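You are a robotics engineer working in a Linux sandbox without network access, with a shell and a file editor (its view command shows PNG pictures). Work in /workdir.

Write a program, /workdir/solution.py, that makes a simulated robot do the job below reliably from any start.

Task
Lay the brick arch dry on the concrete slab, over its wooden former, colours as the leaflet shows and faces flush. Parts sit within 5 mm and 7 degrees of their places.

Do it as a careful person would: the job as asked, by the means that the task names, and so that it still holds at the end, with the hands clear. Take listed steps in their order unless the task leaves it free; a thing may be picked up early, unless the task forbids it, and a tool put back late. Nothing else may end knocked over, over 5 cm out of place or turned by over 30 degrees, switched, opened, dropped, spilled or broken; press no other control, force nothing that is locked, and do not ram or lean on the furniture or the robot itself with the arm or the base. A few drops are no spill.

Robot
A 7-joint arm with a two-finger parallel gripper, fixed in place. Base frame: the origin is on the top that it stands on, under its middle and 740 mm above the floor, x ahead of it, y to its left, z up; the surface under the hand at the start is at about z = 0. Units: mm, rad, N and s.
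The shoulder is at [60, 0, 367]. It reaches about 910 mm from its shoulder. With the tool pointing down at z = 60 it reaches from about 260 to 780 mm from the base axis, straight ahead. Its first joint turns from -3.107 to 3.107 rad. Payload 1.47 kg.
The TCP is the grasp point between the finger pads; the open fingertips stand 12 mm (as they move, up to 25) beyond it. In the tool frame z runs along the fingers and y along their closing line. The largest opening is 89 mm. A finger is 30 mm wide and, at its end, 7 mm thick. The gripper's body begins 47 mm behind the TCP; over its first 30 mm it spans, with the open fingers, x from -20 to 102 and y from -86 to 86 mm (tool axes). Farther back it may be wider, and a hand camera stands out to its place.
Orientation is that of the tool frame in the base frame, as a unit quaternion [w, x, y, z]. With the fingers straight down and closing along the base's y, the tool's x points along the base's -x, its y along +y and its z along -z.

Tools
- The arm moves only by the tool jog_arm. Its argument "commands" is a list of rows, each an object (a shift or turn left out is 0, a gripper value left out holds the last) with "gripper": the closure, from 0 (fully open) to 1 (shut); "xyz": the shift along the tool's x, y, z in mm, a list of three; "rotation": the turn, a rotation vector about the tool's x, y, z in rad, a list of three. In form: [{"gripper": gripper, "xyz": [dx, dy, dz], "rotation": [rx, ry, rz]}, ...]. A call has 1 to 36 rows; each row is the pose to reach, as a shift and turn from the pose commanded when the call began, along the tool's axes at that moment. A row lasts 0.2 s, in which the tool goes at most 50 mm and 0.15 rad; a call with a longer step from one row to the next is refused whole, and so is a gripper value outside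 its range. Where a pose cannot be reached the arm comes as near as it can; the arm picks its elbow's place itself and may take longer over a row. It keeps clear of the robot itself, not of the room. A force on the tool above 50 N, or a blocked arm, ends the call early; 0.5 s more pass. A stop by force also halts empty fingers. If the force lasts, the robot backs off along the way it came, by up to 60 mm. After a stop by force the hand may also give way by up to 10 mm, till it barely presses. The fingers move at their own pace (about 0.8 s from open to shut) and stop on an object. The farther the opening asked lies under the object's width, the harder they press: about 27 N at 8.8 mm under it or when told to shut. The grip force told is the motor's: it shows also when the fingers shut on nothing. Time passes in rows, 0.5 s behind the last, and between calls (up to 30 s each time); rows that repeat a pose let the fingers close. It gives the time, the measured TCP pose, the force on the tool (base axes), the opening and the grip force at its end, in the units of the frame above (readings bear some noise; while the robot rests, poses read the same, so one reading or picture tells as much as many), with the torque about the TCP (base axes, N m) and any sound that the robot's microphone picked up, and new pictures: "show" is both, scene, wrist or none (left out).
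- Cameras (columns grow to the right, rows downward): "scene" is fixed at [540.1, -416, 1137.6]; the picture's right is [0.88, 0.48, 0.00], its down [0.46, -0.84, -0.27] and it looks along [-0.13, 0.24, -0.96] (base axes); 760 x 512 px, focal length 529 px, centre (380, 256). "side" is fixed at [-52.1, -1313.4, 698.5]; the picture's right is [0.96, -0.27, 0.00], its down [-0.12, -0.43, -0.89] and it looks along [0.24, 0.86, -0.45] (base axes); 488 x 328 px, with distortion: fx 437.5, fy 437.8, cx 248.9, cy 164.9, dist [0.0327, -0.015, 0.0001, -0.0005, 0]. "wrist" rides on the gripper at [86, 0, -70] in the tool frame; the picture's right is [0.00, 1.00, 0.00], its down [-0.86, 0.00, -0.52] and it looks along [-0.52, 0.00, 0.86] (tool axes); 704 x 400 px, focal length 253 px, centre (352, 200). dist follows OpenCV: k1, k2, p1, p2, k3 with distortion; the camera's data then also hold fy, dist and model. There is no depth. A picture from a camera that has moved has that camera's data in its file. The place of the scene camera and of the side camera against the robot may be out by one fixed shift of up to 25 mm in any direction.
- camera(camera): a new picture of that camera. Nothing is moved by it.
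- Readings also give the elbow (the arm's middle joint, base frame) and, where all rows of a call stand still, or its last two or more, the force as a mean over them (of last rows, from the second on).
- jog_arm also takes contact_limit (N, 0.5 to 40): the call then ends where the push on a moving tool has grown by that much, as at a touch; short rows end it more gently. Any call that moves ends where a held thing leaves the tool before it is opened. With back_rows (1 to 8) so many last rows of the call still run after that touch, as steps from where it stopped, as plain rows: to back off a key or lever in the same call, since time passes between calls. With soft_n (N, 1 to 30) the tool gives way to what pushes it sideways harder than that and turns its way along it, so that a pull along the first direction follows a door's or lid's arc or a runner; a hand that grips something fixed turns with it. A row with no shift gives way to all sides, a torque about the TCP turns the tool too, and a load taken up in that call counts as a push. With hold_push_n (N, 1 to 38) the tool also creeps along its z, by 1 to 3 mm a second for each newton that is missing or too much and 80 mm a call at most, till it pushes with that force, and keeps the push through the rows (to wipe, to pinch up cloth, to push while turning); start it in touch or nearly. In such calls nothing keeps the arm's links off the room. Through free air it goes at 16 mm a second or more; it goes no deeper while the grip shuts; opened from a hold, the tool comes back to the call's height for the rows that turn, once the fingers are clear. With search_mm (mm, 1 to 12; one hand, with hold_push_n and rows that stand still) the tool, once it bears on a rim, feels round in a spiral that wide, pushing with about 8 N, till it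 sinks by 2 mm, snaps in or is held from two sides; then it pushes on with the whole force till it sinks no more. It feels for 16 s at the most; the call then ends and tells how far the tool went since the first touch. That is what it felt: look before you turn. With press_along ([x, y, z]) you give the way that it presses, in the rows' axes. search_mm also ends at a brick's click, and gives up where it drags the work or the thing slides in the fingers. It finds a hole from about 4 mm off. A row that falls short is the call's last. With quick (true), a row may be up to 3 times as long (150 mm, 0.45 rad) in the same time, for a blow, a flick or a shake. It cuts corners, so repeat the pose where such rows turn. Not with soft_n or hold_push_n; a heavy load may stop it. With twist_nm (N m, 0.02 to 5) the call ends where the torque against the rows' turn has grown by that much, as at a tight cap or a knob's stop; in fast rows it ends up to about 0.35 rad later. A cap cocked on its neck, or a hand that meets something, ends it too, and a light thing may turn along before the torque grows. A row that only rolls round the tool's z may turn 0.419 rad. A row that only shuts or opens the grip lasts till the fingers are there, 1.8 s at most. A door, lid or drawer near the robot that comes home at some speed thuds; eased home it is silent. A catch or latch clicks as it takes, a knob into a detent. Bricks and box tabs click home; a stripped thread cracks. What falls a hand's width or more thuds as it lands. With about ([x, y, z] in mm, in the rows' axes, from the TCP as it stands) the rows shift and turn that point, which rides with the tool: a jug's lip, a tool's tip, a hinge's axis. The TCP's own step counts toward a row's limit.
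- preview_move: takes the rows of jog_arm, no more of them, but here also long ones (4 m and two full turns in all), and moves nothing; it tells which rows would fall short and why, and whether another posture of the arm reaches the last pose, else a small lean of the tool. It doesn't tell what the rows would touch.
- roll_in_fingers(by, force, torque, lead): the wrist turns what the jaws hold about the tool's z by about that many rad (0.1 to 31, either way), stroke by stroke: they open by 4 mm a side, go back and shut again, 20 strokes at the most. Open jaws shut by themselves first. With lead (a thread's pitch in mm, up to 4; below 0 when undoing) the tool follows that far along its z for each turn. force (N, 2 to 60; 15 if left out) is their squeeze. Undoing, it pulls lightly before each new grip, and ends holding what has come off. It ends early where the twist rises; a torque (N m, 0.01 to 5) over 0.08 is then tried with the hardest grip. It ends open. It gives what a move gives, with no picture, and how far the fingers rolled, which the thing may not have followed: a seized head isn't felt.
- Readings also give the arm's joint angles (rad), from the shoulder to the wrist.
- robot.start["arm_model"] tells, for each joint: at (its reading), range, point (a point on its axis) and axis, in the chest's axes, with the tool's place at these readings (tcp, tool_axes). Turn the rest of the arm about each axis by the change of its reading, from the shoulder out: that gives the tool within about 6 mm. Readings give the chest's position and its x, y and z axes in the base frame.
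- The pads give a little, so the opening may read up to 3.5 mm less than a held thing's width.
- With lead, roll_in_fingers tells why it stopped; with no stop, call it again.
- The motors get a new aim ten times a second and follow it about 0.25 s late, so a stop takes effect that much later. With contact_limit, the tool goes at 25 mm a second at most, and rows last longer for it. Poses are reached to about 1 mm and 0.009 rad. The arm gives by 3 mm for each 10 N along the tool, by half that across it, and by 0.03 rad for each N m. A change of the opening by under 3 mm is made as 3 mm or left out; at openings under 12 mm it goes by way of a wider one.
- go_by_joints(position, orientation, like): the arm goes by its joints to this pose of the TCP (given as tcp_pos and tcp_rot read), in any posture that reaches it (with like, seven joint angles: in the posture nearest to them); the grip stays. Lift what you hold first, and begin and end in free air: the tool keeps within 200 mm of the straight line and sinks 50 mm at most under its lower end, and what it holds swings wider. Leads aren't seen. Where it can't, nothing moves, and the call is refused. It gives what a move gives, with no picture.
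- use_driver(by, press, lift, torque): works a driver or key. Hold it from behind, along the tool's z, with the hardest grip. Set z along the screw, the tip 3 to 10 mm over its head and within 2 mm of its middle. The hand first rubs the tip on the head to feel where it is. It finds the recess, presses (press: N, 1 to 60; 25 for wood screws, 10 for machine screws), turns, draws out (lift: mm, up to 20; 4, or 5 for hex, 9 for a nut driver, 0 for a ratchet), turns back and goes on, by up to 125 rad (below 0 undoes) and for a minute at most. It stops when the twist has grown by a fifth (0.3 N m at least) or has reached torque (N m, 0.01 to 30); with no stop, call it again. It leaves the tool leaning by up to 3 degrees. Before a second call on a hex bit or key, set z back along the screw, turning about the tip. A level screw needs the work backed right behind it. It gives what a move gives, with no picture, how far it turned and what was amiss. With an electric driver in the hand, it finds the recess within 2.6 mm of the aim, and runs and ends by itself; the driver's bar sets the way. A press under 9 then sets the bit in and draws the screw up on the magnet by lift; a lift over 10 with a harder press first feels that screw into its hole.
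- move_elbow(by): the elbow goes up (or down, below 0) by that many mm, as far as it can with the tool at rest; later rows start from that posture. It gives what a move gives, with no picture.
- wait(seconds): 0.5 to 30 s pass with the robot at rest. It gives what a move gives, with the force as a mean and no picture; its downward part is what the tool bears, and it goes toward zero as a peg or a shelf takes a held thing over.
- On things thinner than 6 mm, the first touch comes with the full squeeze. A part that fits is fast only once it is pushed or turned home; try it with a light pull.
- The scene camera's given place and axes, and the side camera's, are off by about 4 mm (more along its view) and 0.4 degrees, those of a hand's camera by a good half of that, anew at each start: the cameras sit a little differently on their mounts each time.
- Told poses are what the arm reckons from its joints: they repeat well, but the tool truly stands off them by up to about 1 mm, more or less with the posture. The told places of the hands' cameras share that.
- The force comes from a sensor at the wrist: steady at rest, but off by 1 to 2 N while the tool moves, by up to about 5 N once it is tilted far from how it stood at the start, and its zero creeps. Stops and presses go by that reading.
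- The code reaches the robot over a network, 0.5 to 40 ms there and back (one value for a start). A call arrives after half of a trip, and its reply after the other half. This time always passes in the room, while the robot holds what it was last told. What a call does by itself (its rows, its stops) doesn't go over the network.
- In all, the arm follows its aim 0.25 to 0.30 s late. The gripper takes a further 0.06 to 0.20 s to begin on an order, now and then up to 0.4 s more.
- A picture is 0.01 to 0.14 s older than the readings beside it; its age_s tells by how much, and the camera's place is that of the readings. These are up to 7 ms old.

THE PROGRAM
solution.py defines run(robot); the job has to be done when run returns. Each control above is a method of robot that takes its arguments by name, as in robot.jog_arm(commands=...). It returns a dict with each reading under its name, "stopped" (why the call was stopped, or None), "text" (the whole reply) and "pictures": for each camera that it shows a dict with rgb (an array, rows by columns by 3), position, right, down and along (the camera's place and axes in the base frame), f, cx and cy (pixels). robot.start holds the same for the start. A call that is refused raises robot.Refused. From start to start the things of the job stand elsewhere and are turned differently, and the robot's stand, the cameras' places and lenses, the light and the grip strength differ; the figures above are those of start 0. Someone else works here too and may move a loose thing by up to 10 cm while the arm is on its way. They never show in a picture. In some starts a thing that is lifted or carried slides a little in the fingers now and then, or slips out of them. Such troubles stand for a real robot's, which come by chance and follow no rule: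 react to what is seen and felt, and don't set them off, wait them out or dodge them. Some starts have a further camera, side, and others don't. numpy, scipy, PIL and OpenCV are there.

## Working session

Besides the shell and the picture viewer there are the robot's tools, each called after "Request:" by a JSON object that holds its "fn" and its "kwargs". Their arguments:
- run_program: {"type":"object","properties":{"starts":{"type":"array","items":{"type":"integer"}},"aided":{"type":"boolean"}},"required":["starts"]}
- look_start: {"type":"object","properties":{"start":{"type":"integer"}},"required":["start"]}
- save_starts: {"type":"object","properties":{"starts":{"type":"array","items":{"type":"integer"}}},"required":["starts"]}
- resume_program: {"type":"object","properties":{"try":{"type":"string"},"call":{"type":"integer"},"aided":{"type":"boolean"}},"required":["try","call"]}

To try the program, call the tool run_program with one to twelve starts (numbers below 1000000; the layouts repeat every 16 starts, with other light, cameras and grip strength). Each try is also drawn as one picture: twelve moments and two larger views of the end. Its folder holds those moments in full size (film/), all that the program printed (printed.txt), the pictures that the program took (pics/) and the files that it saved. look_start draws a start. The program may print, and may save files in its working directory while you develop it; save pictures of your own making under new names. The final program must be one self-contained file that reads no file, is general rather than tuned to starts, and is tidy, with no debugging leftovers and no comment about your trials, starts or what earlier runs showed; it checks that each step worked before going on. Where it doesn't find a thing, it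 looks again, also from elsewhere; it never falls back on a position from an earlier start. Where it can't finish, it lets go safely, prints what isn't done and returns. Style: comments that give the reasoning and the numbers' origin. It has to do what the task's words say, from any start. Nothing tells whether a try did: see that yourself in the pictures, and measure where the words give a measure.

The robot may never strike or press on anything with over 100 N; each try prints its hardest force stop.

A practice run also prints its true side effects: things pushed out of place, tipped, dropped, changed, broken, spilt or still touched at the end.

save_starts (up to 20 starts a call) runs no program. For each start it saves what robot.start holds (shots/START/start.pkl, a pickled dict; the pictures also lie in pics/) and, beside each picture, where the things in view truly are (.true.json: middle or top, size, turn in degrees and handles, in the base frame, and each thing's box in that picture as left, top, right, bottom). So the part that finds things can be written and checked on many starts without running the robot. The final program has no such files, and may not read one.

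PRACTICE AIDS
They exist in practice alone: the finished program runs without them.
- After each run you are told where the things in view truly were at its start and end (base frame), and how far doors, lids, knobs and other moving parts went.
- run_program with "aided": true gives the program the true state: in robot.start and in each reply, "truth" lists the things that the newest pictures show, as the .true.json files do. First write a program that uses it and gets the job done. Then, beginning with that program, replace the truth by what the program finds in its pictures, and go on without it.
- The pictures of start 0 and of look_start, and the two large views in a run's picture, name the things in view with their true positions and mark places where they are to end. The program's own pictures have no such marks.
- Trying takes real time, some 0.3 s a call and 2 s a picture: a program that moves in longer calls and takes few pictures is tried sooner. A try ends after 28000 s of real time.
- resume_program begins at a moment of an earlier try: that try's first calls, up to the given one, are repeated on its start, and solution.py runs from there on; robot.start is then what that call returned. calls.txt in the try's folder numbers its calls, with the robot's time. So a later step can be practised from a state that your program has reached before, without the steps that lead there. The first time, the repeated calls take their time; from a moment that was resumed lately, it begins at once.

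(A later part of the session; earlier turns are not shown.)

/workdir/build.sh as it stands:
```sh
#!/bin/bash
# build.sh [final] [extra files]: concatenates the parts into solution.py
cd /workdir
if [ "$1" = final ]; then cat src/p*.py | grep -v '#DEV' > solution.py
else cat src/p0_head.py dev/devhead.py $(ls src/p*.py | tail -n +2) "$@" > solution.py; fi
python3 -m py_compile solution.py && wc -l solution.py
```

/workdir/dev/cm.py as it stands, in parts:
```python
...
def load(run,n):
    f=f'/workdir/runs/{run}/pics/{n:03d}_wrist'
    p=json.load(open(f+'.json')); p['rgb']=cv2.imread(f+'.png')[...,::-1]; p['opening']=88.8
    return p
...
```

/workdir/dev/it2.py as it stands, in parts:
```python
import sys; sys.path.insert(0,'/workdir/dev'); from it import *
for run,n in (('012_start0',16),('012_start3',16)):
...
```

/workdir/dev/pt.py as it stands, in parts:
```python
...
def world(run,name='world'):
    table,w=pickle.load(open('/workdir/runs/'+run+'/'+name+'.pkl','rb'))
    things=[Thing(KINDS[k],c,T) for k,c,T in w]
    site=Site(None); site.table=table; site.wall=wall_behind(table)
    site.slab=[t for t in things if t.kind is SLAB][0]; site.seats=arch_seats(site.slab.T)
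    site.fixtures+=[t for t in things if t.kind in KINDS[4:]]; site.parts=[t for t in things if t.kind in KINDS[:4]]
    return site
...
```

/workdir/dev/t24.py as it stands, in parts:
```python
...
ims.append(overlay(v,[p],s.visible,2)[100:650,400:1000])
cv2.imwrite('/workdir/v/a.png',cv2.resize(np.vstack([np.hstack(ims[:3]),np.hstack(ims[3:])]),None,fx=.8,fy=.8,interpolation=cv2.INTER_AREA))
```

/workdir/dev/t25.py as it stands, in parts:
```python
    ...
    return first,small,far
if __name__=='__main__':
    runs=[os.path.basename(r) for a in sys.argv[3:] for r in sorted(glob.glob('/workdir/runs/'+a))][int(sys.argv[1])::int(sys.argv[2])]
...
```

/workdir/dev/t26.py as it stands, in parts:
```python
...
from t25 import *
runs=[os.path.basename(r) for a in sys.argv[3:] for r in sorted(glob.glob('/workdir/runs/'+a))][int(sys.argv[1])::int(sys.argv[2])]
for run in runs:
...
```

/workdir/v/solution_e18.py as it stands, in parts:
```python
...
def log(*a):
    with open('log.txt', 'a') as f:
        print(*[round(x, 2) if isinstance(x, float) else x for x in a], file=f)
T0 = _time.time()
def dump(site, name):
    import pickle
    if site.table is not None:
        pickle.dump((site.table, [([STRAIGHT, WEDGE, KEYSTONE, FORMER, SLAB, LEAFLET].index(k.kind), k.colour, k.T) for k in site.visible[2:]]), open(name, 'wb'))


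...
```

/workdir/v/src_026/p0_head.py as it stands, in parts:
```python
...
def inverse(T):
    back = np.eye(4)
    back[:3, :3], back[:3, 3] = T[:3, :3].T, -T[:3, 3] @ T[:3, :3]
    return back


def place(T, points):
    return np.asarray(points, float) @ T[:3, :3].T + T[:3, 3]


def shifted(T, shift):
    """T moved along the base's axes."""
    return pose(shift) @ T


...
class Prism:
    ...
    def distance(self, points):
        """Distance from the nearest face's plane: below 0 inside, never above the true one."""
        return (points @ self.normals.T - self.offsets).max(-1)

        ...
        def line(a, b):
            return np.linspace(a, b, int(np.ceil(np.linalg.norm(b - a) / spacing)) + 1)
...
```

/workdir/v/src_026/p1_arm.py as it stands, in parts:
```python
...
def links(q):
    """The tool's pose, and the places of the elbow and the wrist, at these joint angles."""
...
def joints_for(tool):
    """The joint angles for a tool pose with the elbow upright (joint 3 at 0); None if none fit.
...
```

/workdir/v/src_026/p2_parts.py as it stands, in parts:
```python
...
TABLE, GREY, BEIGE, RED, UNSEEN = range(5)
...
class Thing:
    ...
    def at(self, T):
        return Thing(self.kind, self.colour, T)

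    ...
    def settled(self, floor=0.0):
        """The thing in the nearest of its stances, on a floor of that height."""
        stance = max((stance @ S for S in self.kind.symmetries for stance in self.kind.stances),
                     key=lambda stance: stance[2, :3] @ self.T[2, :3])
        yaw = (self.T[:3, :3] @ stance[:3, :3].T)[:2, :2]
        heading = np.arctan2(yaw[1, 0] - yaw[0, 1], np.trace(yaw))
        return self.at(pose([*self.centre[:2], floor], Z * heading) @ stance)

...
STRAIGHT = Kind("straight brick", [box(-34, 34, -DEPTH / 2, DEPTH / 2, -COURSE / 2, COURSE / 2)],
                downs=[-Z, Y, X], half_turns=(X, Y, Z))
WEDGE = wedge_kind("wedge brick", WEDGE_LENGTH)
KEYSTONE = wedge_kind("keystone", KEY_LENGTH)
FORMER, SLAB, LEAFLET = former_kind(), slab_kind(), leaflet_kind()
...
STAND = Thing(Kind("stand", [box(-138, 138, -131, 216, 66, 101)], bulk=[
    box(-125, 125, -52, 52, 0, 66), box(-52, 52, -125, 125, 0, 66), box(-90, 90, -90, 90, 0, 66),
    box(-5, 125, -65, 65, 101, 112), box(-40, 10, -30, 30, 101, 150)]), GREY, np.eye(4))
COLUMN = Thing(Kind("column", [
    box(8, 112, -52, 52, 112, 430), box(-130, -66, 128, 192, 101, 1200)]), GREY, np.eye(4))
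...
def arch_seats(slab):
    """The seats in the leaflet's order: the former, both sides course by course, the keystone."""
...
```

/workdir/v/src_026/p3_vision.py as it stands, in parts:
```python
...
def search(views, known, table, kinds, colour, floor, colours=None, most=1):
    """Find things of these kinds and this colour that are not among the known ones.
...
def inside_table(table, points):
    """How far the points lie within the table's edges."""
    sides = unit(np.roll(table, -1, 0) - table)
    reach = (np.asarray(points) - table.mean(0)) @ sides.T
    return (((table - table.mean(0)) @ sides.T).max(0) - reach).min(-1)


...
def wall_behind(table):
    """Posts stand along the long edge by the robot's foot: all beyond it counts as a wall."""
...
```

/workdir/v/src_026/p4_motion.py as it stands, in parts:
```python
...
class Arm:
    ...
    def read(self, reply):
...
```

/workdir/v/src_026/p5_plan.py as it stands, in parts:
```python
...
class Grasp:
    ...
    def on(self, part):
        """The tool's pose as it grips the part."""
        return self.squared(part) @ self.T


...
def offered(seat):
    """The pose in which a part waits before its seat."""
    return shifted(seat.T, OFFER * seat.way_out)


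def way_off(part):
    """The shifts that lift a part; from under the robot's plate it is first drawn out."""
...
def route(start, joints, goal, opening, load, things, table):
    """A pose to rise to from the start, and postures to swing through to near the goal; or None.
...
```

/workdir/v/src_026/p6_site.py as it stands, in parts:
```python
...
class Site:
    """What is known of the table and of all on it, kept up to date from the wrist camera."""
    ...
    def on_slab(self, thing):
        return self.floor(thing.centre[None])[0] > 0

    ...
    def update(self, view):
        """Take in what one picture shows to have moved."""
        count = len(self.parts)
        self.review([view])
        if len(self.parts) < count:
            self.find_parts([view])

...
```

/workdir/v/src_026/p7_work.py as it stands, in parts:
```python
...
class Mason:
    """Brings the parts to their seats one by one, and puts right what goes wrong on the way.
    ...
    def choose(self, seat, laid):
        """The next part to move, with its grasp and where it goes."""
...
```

```bash
cd /workdir && ./build.sh >/dev/null; cp solution.py dev/soldev.py; cp v/final_026.py solution.py; sed -n 200,274p src/p5_plan.py; python3 - <<'E'
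import glob,os
seen={}
for r in sorted(glob.glob('runs/0[12]*/world.pkl')):
    n=int(r.split('start')[1].split('/')[0]); seen[n%16]=r.split('/')[1]
print(seen)
E
```

```text
    shifts = way_off(part)

    @functools.cache
    def at_pick(grasp):
        if any(np.less(apart(grasp.on(part), tool), (25, 0.15)).all() for tool in barred):
            return -np.inf
        return least(pick_gap(part, grasp, shifts, others, everything))

    best = None
    for index in np.argsort(costs, axis=None):
        end, grasp = ends[index // len(grasps)], grasps[index % len(grasps)]
        cost = costs.flat[index]
        if cost >= limit:
            break
        if at_pick(grasp) > 0:
            at_put = least(put_gap(end, inverse(grasp.T), grasp.width, others))
            cost += sum(2.4 * max(1 - gap / 6, 0) ** 2 for gap in (at_pick(grasp), at_put))
            if cost < limit:
                best, limit = (cost, grasp, end), cost
    return best


def can_take(part, things):
    """Whether an easy grasp, with the hand leaning by 50 degrees at most, gets the part out."""
    others, everything, shifts = Obstacles(things), Obstacles([*things, part]), way_off(part)
    return any(least(pick_gap(part, grasp, shifts, others, everything), 5) > 0
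               for grasp in sorted(grasps_of(part.kind), key=lambda grasp: -grasp.bearing)
               if (part.T @ grasp.T)[2, 2] < -np.cos(50 * DEG))


def resting_places(part, things, table, stances):
    """Seats on roomy spots of the table where the arm works at ease, at eight headings each."""
    rest = [thing for thing in things if thing is not part]
    grid = table_grid(table, 25, 75) + 25 * Z
    radius = np.linalg.norm((grid - SHOULDER)[:, :2], axis=1)
    # The hand reaches over loose parts, but not over the fixed things.
    room = np.min([t.distance(grid) - 40 * (t.kind not in PART_KINDS) for t in rest], 0)
    worth = (np.minimum(room - part.kind.radius, 70) - 0.3 * (abs(radius - 470) - 90).clip(0)
             - 0.06 * np.linalg.norm(grid - part.centre, axis=1)
             - 0.3 * (130 - inside_table(table, grid)).clip(0))
    worth[(room < 45) | (radius < 270) | (radius > 680)] = -np.inf      # within the told reach
    seats = []
    for _ in range(4):
        if worth.max() > -np.inf:
            spot = grid[worth.argmax()]
            worth[np.linalg.norm(grid - spot, axis=1) < 110] = -np.inf
            bearing = np.arctan2(spot[1], spot[0] - SHOULDER[0])
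            turns = np.arange(0, 180 if part.kind is STRAIGHT else 360, 45) * DEG
            seats += [Seat(part.kind, part.colour, pose(spot * [1, 1, 0], Z * (bearing + a)) @ T, Z)
                      for a in turns for T in stances]
    obstacles = Obstacles(rest, table=False)
    return [seat for seat in seats if obstacles.gap(place(seat.T, seat.kind.skin)) > 12
            and inside_table(table, place(seat.T, seat.kind.corners)).min() > 20]


def any_move(part, seats, things, barred):
    return (best_move(part, seats, things, barred)
            or best_move(part, seats, things, barred, skews=SKEWS))


def on_its_side(part):
    """Whether a brick lies on one of the faces that show in the arch, by which it is laid."""
    return part.kind is not FORMER and abs(part.T[2, 1]) > 0.5


def likeness(T, seat):
    """The cosine of the tilt that brings a part from this pose to that in its seat."""
    return max((T @ S)[2, :3] @ seat.T[2, :3] for S in seat.kind.symmetries)


def move_to_regrip(part, seat, things, table, barred):
    """A move to a spot from which the part can go on to its seat; its cost is that of both."""
    rest = [thing for thing in things if thing is not part]
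    best = None
    for stance in part.kind.stances:
{0: '025_start912', 1: '025_start913', 2: '025_start914', 3: '025_start915', 4: '021_start708', 5: '021_start709', 10: '021_start714', 11: '019_start619', 12: '025_start908', 13: '021_start717', 14: '019_start622', 15: '021_start719', 6: '019_start614', 7: '021_start711', 8: '025_start904', 9: '015_start217'}
```

```bash
cd /workdir && cat > dev/t31.py <<'E'
# slips relative to the slab, and where the part was found next
import re,glob,numpy as np,sys
vec=lambda s:np.array([float(x) for x in s.replace(',',' ').split()])
for r in sorted(sum((glob.glob('runs/'+g+'*') for g in sys.argv[1:]),[])):
    try: L=open(r+'/log.txt').read().splitlines()
    except Exception: continue
    s=next((l for l in L if l.startswith('slab')),None)
    if not s: continue
    c,t=[vec(x) for x in re.findall(r'\[(.*?)\]',s)[:2]]; ax=np.array([np.cos(t[2]),np.sin(t[2]),0]); ay=np.cross([0,0,1],ax); ay*=np.sign(ay@c)
    for i,l in enumerate(L):
        if 'DROPPED' not in l: continue
        p=vec(re.search(r'\[(.*?)\]',l).group(1)); x,y=(p-c)@ax,(p-c)@ay
        mv=next(x for x in L[i::-1] if x.lstrip().startswith('MOVE'))
        k,name=re.search(r'MOVE (\d+) (.*?) \[',mv).groups()
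        inj=any('INJECT' in x for x in L[i-4:i])
        nd=next((j for j in range(i+1,len(L)) if L[j].startswith('MOVE')),len(L))
        f=[x for x in L[i:nd] if x.startswith('found')]
        lost=bool(f) and not f[-1].strip().endswith('missing')
        if abs(x)<230 and abs(y)<110 or lost: print(r[5:8],r.split('start')[1],'inj' if inj else 'nat',k,name[:12].ljust(12),f'x {x:.0f} y {y:.0f} z {p[2]:.0f}','LOST '+f[-1].split('missing')[1] if lost else '')
E
python3 dev/t31.py 013 014 015 016 017 018 019 021 025
```

```text
013 12 nat 7 beige wedge  x 155 y 15 z 188 
013 12 nat 6 red straight x 119 y -3 z 209 
016 301 inj 6 red straight x -129 y -1 z 123 LOST  red straight brick
016 301 inj 5 beige straig x -74 y 106 z 384 
016 301 inj 9 red wedge br x 110 y 0 z 239 
016 301 inj 11 beige wedge  x 72 y 1 z 263 
016 301 inj 11 beige wedge  x 72 y 1 z 264 LOST  beige straight brick red straight brick beige wedge brick red wedge brick
016 301 inj 6 beige wedge  x -579 y 21 z 239 LOST  beige straight brick beige wedge brick red wedge brick
016 301 inj 9 beige wedge  x 134 y 1 z 238 LOST  red straight brick beige wedge brick
016 301 inj 6 beige straig x -367 y 93 z 136 LOST  beige wedge brick
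016 302 inj 0 wooden forme x 0 y 0 z 202 
016 302 inj 2 red straight x -129 y 0 z 203 
016 302 inj 3 beige straig x 129 y 0 z 205 
016 302 nat 2 red straight x 123 y 2 z 85 
016 302 inj 9 red wedge br x 109 y 1 z 225 
016 302 inj 10 red wedge br x -110 y 0 z 237 
016 302 inj 10 red wedge br x -110 y -0 z 238 LOST  red wedge brick
016 302 inj 9 red wedge br x 571 y -100 z 118 LOST  red wedge brick
016 303 inj 2 red straight x -129 y -0 z 64 
016 303 nat 2 red straight x -118 y 66 z 156 
016 303 inj 2 red straight x -119 y 89 z 201 
016 303 inj 2 red straight x -122 y 89 z 203 
016 303 inj 4 beige straig x -115 y 88 z 199 
016 303 inj 4 beige straig x -129 y -0 z 94 
016 304 inj 8 beige wedge  x -129 y 60 z 207 
016 305 inj 8 beige wedge  x -134 y 1 z 243 
016 305 inj 9 red wedge br x 110 y -0 z 230 
016 305 nat 6 beige straig x 181 y 51 z 184 
016 305 inj 10 red wedge br x -110 y 1 z 239 
016 305 inj 9 beige wedge  x 488 y -282 z 118 LOST  red straight brick beige straight brick beige straight brick red straight brick red straight brick
016 305 nat 0 red wedge br x 463 y -132 z 119 LOST  red straight brick beige straight brick red straight brick red straight brick beige wedge brick
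016 305 nat 0 red straight x -120 y -0 z 115 
016 305 nat 0 wooden forme x 561 y -55 z 202 LOST  wooden former
016 306 inj 1 red straight x 129 y 1 z 202 
016 306 inj 6 red straight x -128 y 0 z 174 LOST  red straight brick
016 307 inj 2 red straight x -159 y 69 z 173 
016 307 inj 2 red straight x -159 y 70 z 173 
016 307 inj 4 beige straig x -75 y 106 z 355 
016 307 inj 8 beige wedge  x -107 y 53 z 238 
016 307 inj 10 red wedge br x -109 y 0 z 242 
016 307 inj 9 beige wedge  x -107 y 54 z 209 LOST  beige wedge brick
016 307 inj 9 beige wedge  x -134 y -0 z 207 LOST  beige wedge brick
016 309 inj 0 wooden forme x 49 y 76 z 226 LOST  wooden former
017 411 nat 0 wooden forme x -1 y -0 z 178 
017 411 nat 12 beige wedge  x -35 y 95 z 251 LOST  beige wedge brick
017 415 nat 4 beige straig x -108 y 101 z 169 
018 498 nat 11 beige wedge  x 72 y 0 z 258 
018 498 inj 13 red wedge br x 26 y 0 z 301 
018 499 inj 3 beige straig x 141 y 49 z 120 LOST  beige straight brick
018 499 inj 3 beige straig x 131 y 77 z 195 LOST  beige straight brick beige straight brick
018 500 inj 3 beige straig x 129 y -1 z 220 
018 500 inj 3 beige straig x 164 y 34 z 120 
018 500 inj 3 beige straig x 129 y -2 z 245 
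018 500 nat 3 beige straig x 165 y 34 z 146 
018 500 inj 4 beige straig x -130 y 77 z 195 
018 500 nat 5 red straight x 129 y -1 z 226 
018 500 inj 6 red straight x -101 y 54 z 225 
018 500 inj 7 beige wedge  x 134 y -0 z 234 LOST  beige straight brick red straight brick
018 500 inj 5 red straight x 129 y -1 z 225 
018 500 inj 6 red straight x -141 y 49 z 125 LOST  red straight brick
018 503 inj 1 red straight x 172 y -25 z 133 
018 503 inj 2 red straight x -129 y 0 z 65 
018 503 nat 6 red straight x -168 y 4 z 125 
018 503 inj 7 beige wedge  x 134 y -0 z 259 
018 503 nat 9 red wedge br x 109 y -0 z 227 
018 503 inj 15 grey keyston x -0 y 0 z 348 LOST  wooden former red straight brick beige straight brick beige straight brick red straight brick red straight brick beige wedge brick beige wedge brick red wedge brick beige wedge brick beige wedge brick red wedge brick red wedge brick grey keystone
018 504 inj 2 red straight x -172 y 25 z 132 
018 504 inj 3 beige straig x 129 y -0 z 220 
018 504 inj 3 beige straig x 172 y -25 z 121 LOST  beige straight brick
018 504 inj 3 beige straig x 172 y -25 z 121 
018 504 inj 9 red wedge br x 110 y 1 z 227 
018 504 inj 12 beige wedge  x -72 y 1 z 259 
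018 504 inj 4 red wedge br x -522 y 2 z 138 LOST  red wedge brick
018 504 inj 4 beige straig x -121 y 151 z 109 LOST  red wedge brick
018 504 inj 4 red straight x -172 y -24 z 131 LOST  red wedge brick
018 504 inj 8 beige wedge  x -173 y 6 z 159 LOST  red wedge brick
018 504 inj 8 beige wedge  x -368 y 41 z 70 LOST  red wedge brick
018 504 nat 10 red wedge br x -497 y 1 z 145 LOST  red wedge brick
018 507 nat 0 wooden forme x -0 y -1 z 204 LOST  wooden former
018 509 inj 4 beige straig x -164 y 35 z 120 
018 509 inj 4 beige straig x -164 y 35 z 119 
018 509 inj 4 beige straig x -129 y -0 z 220 
018 509 inj 4 beige straig x -129 y -0 z 244 
018 509 inj 6 red straight x -164 y 35 z 124 
018 509 inj 7 beige wedge  x 93 y 81 z 233 
018 509 inj 7 beige wedge  x 174 y 43 z 158 
018 509 inj 7 beige wedge  x 109 y 55 z 258 LOST  beige wedge brick
018 509 inj 7 beige wedge  x 147 y 49 z 158 LOST  beige wedge brick
018 510 nat 0 wooden forme x 0 y -0 z 202 
019 612 nat 4 beige straig x -83 y 88 z 325 
019 620 nat 0 wooden forme x -490 y -32 z 206 LOST  wooden former
019 621 nat 0 wooden forme x 145 y 80 z 154 
021 704 nat 7 beige wedge  x 210 y 98 z 71 
021 708 nat 8 beige wedge  x 194 y -8 z 212 
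021 709 nat 3 beige straig x 145 y 51 z 182 
021 712 nat 0 beige wedge  x -179 y -100 z 70 
021 714 nat 10 red wedge br x -9 y 102 z 211 
025 904 inj 4 beige straig x -23 y -105 z 181 
025 904 nat 12 beige wedge  x 98 y 118 z 207 LOST  beige wedge brick
025 914 inj 4 beige straig x -16 y -105 z 205 
025 915 nat 5 red straight x 112 y 58 z 207 
```

```bash
cd /workdir && cat > dev/t32.py <<'E'
# top views of the 16 layouts with the planned carries (offline); usage: t32.py module first last
import sys,importlib,pickle,numpy as np,cv2,time
sys.path.insert(0,'/workdir/dev'); S=importlib.import_module(sys.argv[1]); S.log=lambda *a:None
globals().update({k:v for k,v in vars(S).items() if not k.startswith('__')})
RUNS={0: '025_start912', 1: '025_start913', 2: '025_start914', 3: '025_start915', 4: '021_start708', 5: '021_start709', 10: '021_start714', 11: '019_start619', 12: '025_start908', 13: '021_start717', 14: '019_start622', 15: '021_start719', 6: '019_start614', 7: '021_start711', 8: '025_start904', 9: '015_start217'}
KINDS=[STRAIGHT,WEDGE,KEYSTONE,FORMER,SLAB,LEAFLET]
def world(run):
    table,w=pickle.load(open('/workdir/runs/'+run+'/world.pkl','rb'))
    things=[Thing(KINDS[k],c,T) for k,c,T in w]
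    site=Site(None); site.table=table; site.wall=wall_behind(table)
    site.slab=[t for t in things if t.kind is SLAB][0]; site.seats=arch_seats(site.slab.T)
    site.fixtures+=[t for t in things if t.kind in KINDS[4:]]; site.parts=[t for t in things if t.kind in KINDS[:4]]
    return site
def moves(k):
    "the planned moves of a layout, cached: (things, part, grasp, end) as plain arrays"
    f=f'/workdir/v/moves{k}.pkl'
    try: return pickle.load(open(f,'rb'))
    except FileNotFoundError: pass
    site=world(RUNS[k]); m=Mason(None,site); out=[]
    for _ in range(40):
        laid=m.laid()
        if all(laid): break
        part,(c,g,end)=m.choose(site.seats[laid.index(None)],laid)
        rest=[t for t in site.obstacles if t is not part]
        start=shifted(g.on(part),way_off(part)[-1]); goal=offered(end)@g.T
        if not route(start,None,goal,g.width,part.at(inverse(g.T)),rest,site.table): m.barred.append(g.on(part)); continue
        out.append(([(KINDS.index(t.kind),t.colour,t.T) for t in rest if t.kind in KINDS],KINDS.index(part.kind),inverse(g.T),g.width,start,goal))
        m.barred.clear(); part.T=end.T if site.on_slab(end) else part.at(end.T).settled().T
    pickle.dump((site.table,out),open(f,'wb')); return site.table,out
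if __name__=='__main__':
    for k in range(int(sys.argv[2]),int(sys.argv[3])): t=time.time(); print(k,len(moves(k)[1]),round(time.time()-t),flush=True)
E
(OMP_NUM_THREADS=1 python3 dev/t32.py soldev 0 8 > v/m0.txt 2>&1 &) ; OMP_NUM_THREADS=1 timeout 560 python3 dev/t32.py soldev 8 16; cat v/m0.txt
```

```text
8 19 34
9 16 13
10 17 19
11 17 19
12 17 12
13 18 19
14 18 23
15 17 16
0 16 19
1 16 14
2 17 21
3 18 24
4 17 18
5 18 23
6 16 13
```

```bash
cd /workdir && cat > dev/t33.py <<'E'
# planned carries drawn from above, with a hazard tally; usage: t33.py module
import sys; sys.path.insert(0,'/workdir/dev'); from t32 import *
tiles=[]; tot=np.zeros(6); fails=0; T0=time.time(); hops=0; n=0
for k in range(16):
    table,ms=moves(k); sc=.3; im=np.full((330,400,3),255,np.uint8); px=lambda p:(int(200-p[1]*sc*.85),int(275-p[0]*sc*.85))
    tally=np.zeros(6)
    for j,(ts,kind,held,width,start,goal) in enumerate(ms):
        things=[wall_behind(table),STAND,COLUMN]+[Thing(KINDS[a],c,T) for a,c,T in ts]
        slab=next(t for t in things if t.kind is SLAB); load=Thing(KINDS[kind],RED,held)
        if j==0:
            g=np.array([(x,y,0) for x in range(-200,1080,6) for y in range(-780,780,6)],float)
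            for p in g[inside_table(table,g)>0]: cv2.circle(im,px(p),1,(235,235,200),-1)
            for t in things[1:]:
                for s in t.kind.solids: cv2.polylines(im,[cv2.convexHull(np.array([px(p) for p in place(t.T,s.corners)]))],True,(90,90,90))
        way=route(start,None,goal,width,load,things,table)
        if not way: fails+=1; continue
        qs=[joints_for(way[0]),*way[1]]; hops+=len(way[1]); n+=1
        P=[place(start,load.centre)]
        for a,b in zip(qs,qs[1:]): P+=[place(links(q)[0],load.centre) for q in np.linspace(a,b,30)]
        P=np.array(P+[place(goal,load.centre)]); 
        s=np.r_[0,np.cumsum(np.linalg.norm(np.diff(P,axis=0),axis=1))]; u=np.arange(0,s[-1],5); P=np.c_[[np.interp(u,s,P[:,i]) for i in range(3)]].T
        L=place(inverse(slab.T),P); L[:,1]*=np.sign(slab.T[:3,1]@slab.centre)
        edge=inside_table(table,P)
        front=(abs(L[:,0])<210)&(L[:,1]>40); over=(abs(L[:,0])<175)&(abs(L[:,1])<=40); behind=(abs(L[:,0])<210)&(L[:,1]<-40)&(L[:,1]>-90)
        plate=STAND.distance(P*[1,1,0]+85*Z)<40
        w=np.where(u<450,1,.3)*5      # most slips came early
        tally+=[w.sum(),w[front].sum(),w[over].sum(),w[behind].sum(),w[(edge<130)&~front].sum(),w[plate].sum()]
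        for a,b,f in zip(P,P[1:],front): cv2.line(im,px(a),px(b),(int(255-a[2]*.8) if a[2]<318 else 0,60,int(min(255,max(0,(a[2]-100)*1.3)))),1,cv2.LINE_AA)
    cv2.putText(im,f'{k} '+' '.join(f'{100*x/tally[0]:.0f}' for x in tally[1:]),(4,14),0,.5,(0,0,0)); tiles.append(im); tot+=tally
print('front over behind edge plate %',(100*tot[1:]/tot[0]).round(1),'path',round(tot[0]/n),'fails',fails,'hops',round(hops/n,1),'s',round(time.time()-T0))
cv2.imwrite('/workdir/v/a.png',np.vstack([np.hstack(tiles[i:i+4]) for i in range(0,16,4)]))
E
cat v/m0.txt | tail -1; python3 dev/t33.py soldev
```

```text
7 19 24
front over behind edge plate % [30.1 20.1  1.4  8.4  0.2] path 425 fails 0 hops 1.9 s 30
```

View /workdir/v/a.png

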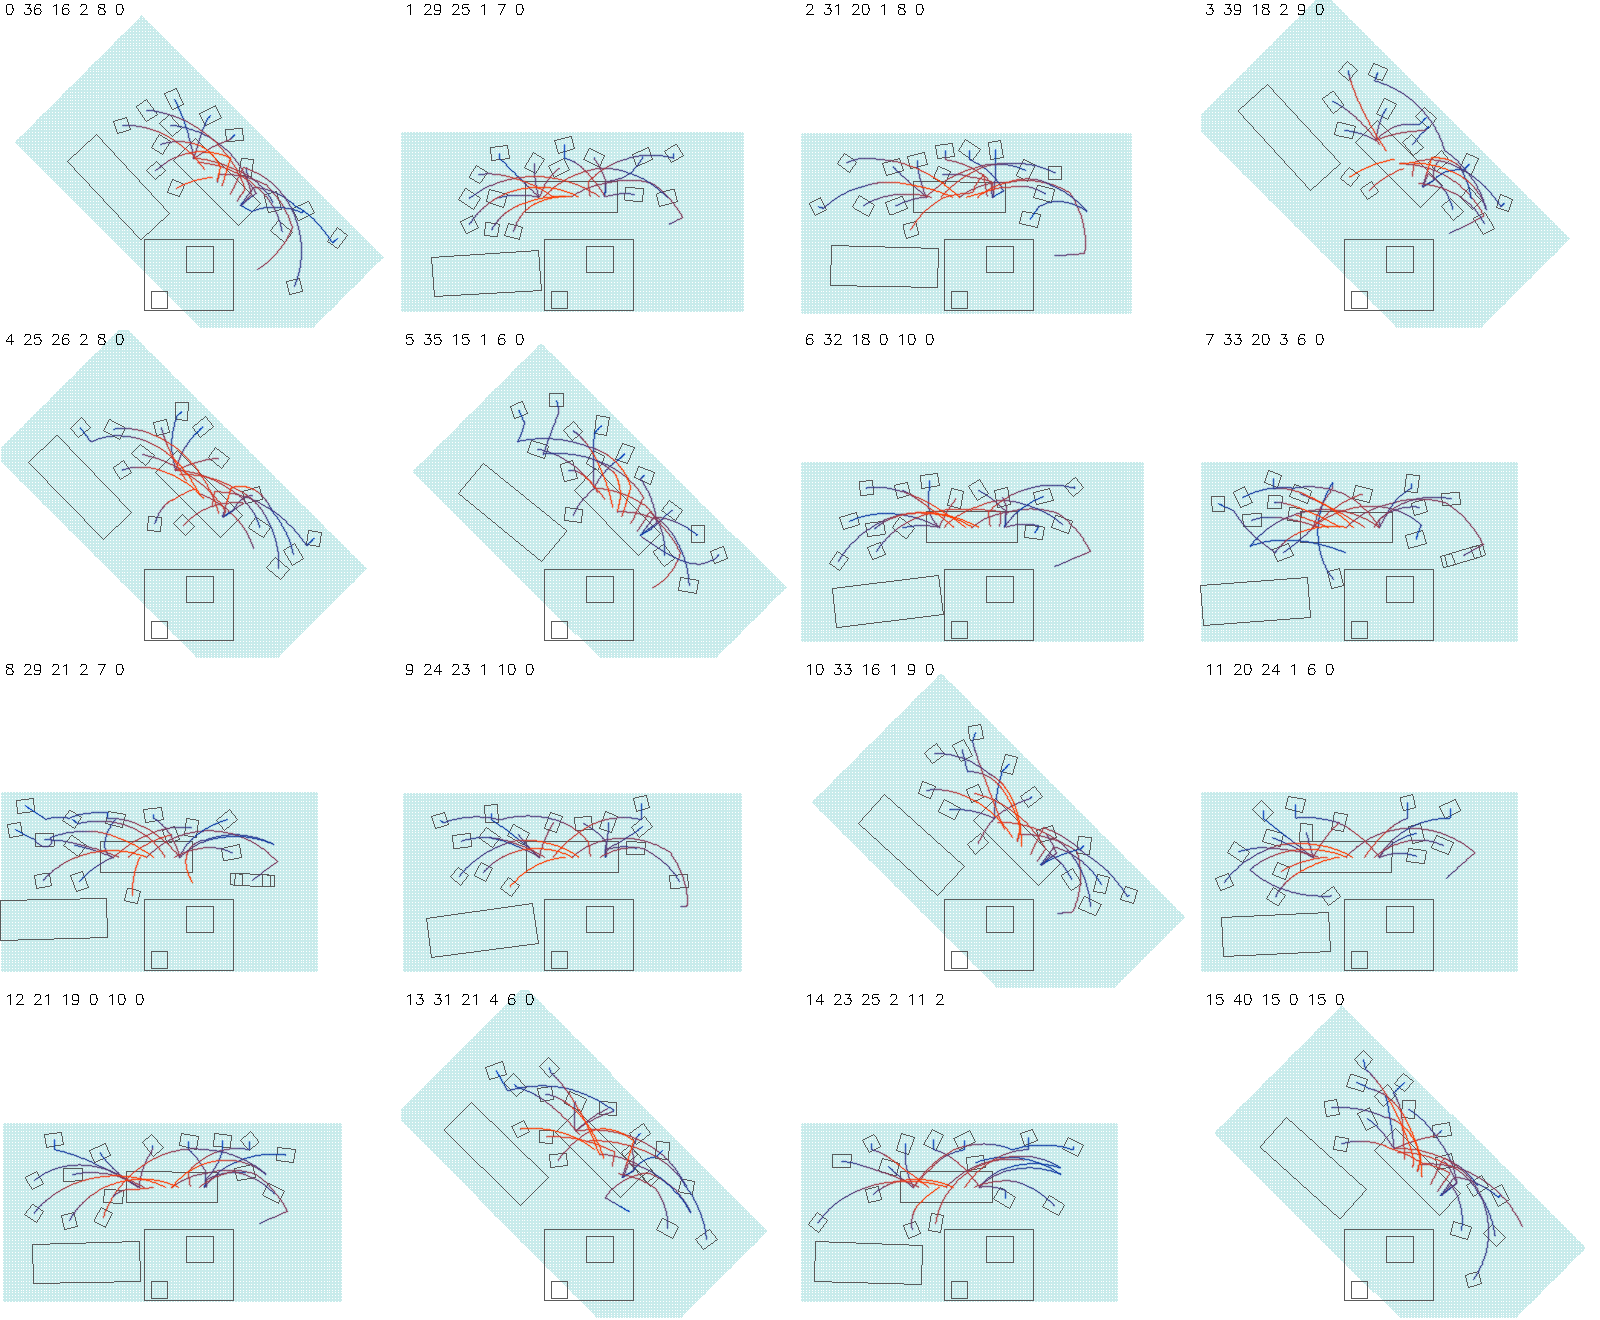

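```bash
cd /workdir && cmp solution.py v/final_026.py && echo "final in place"
```

```text
final in place
```

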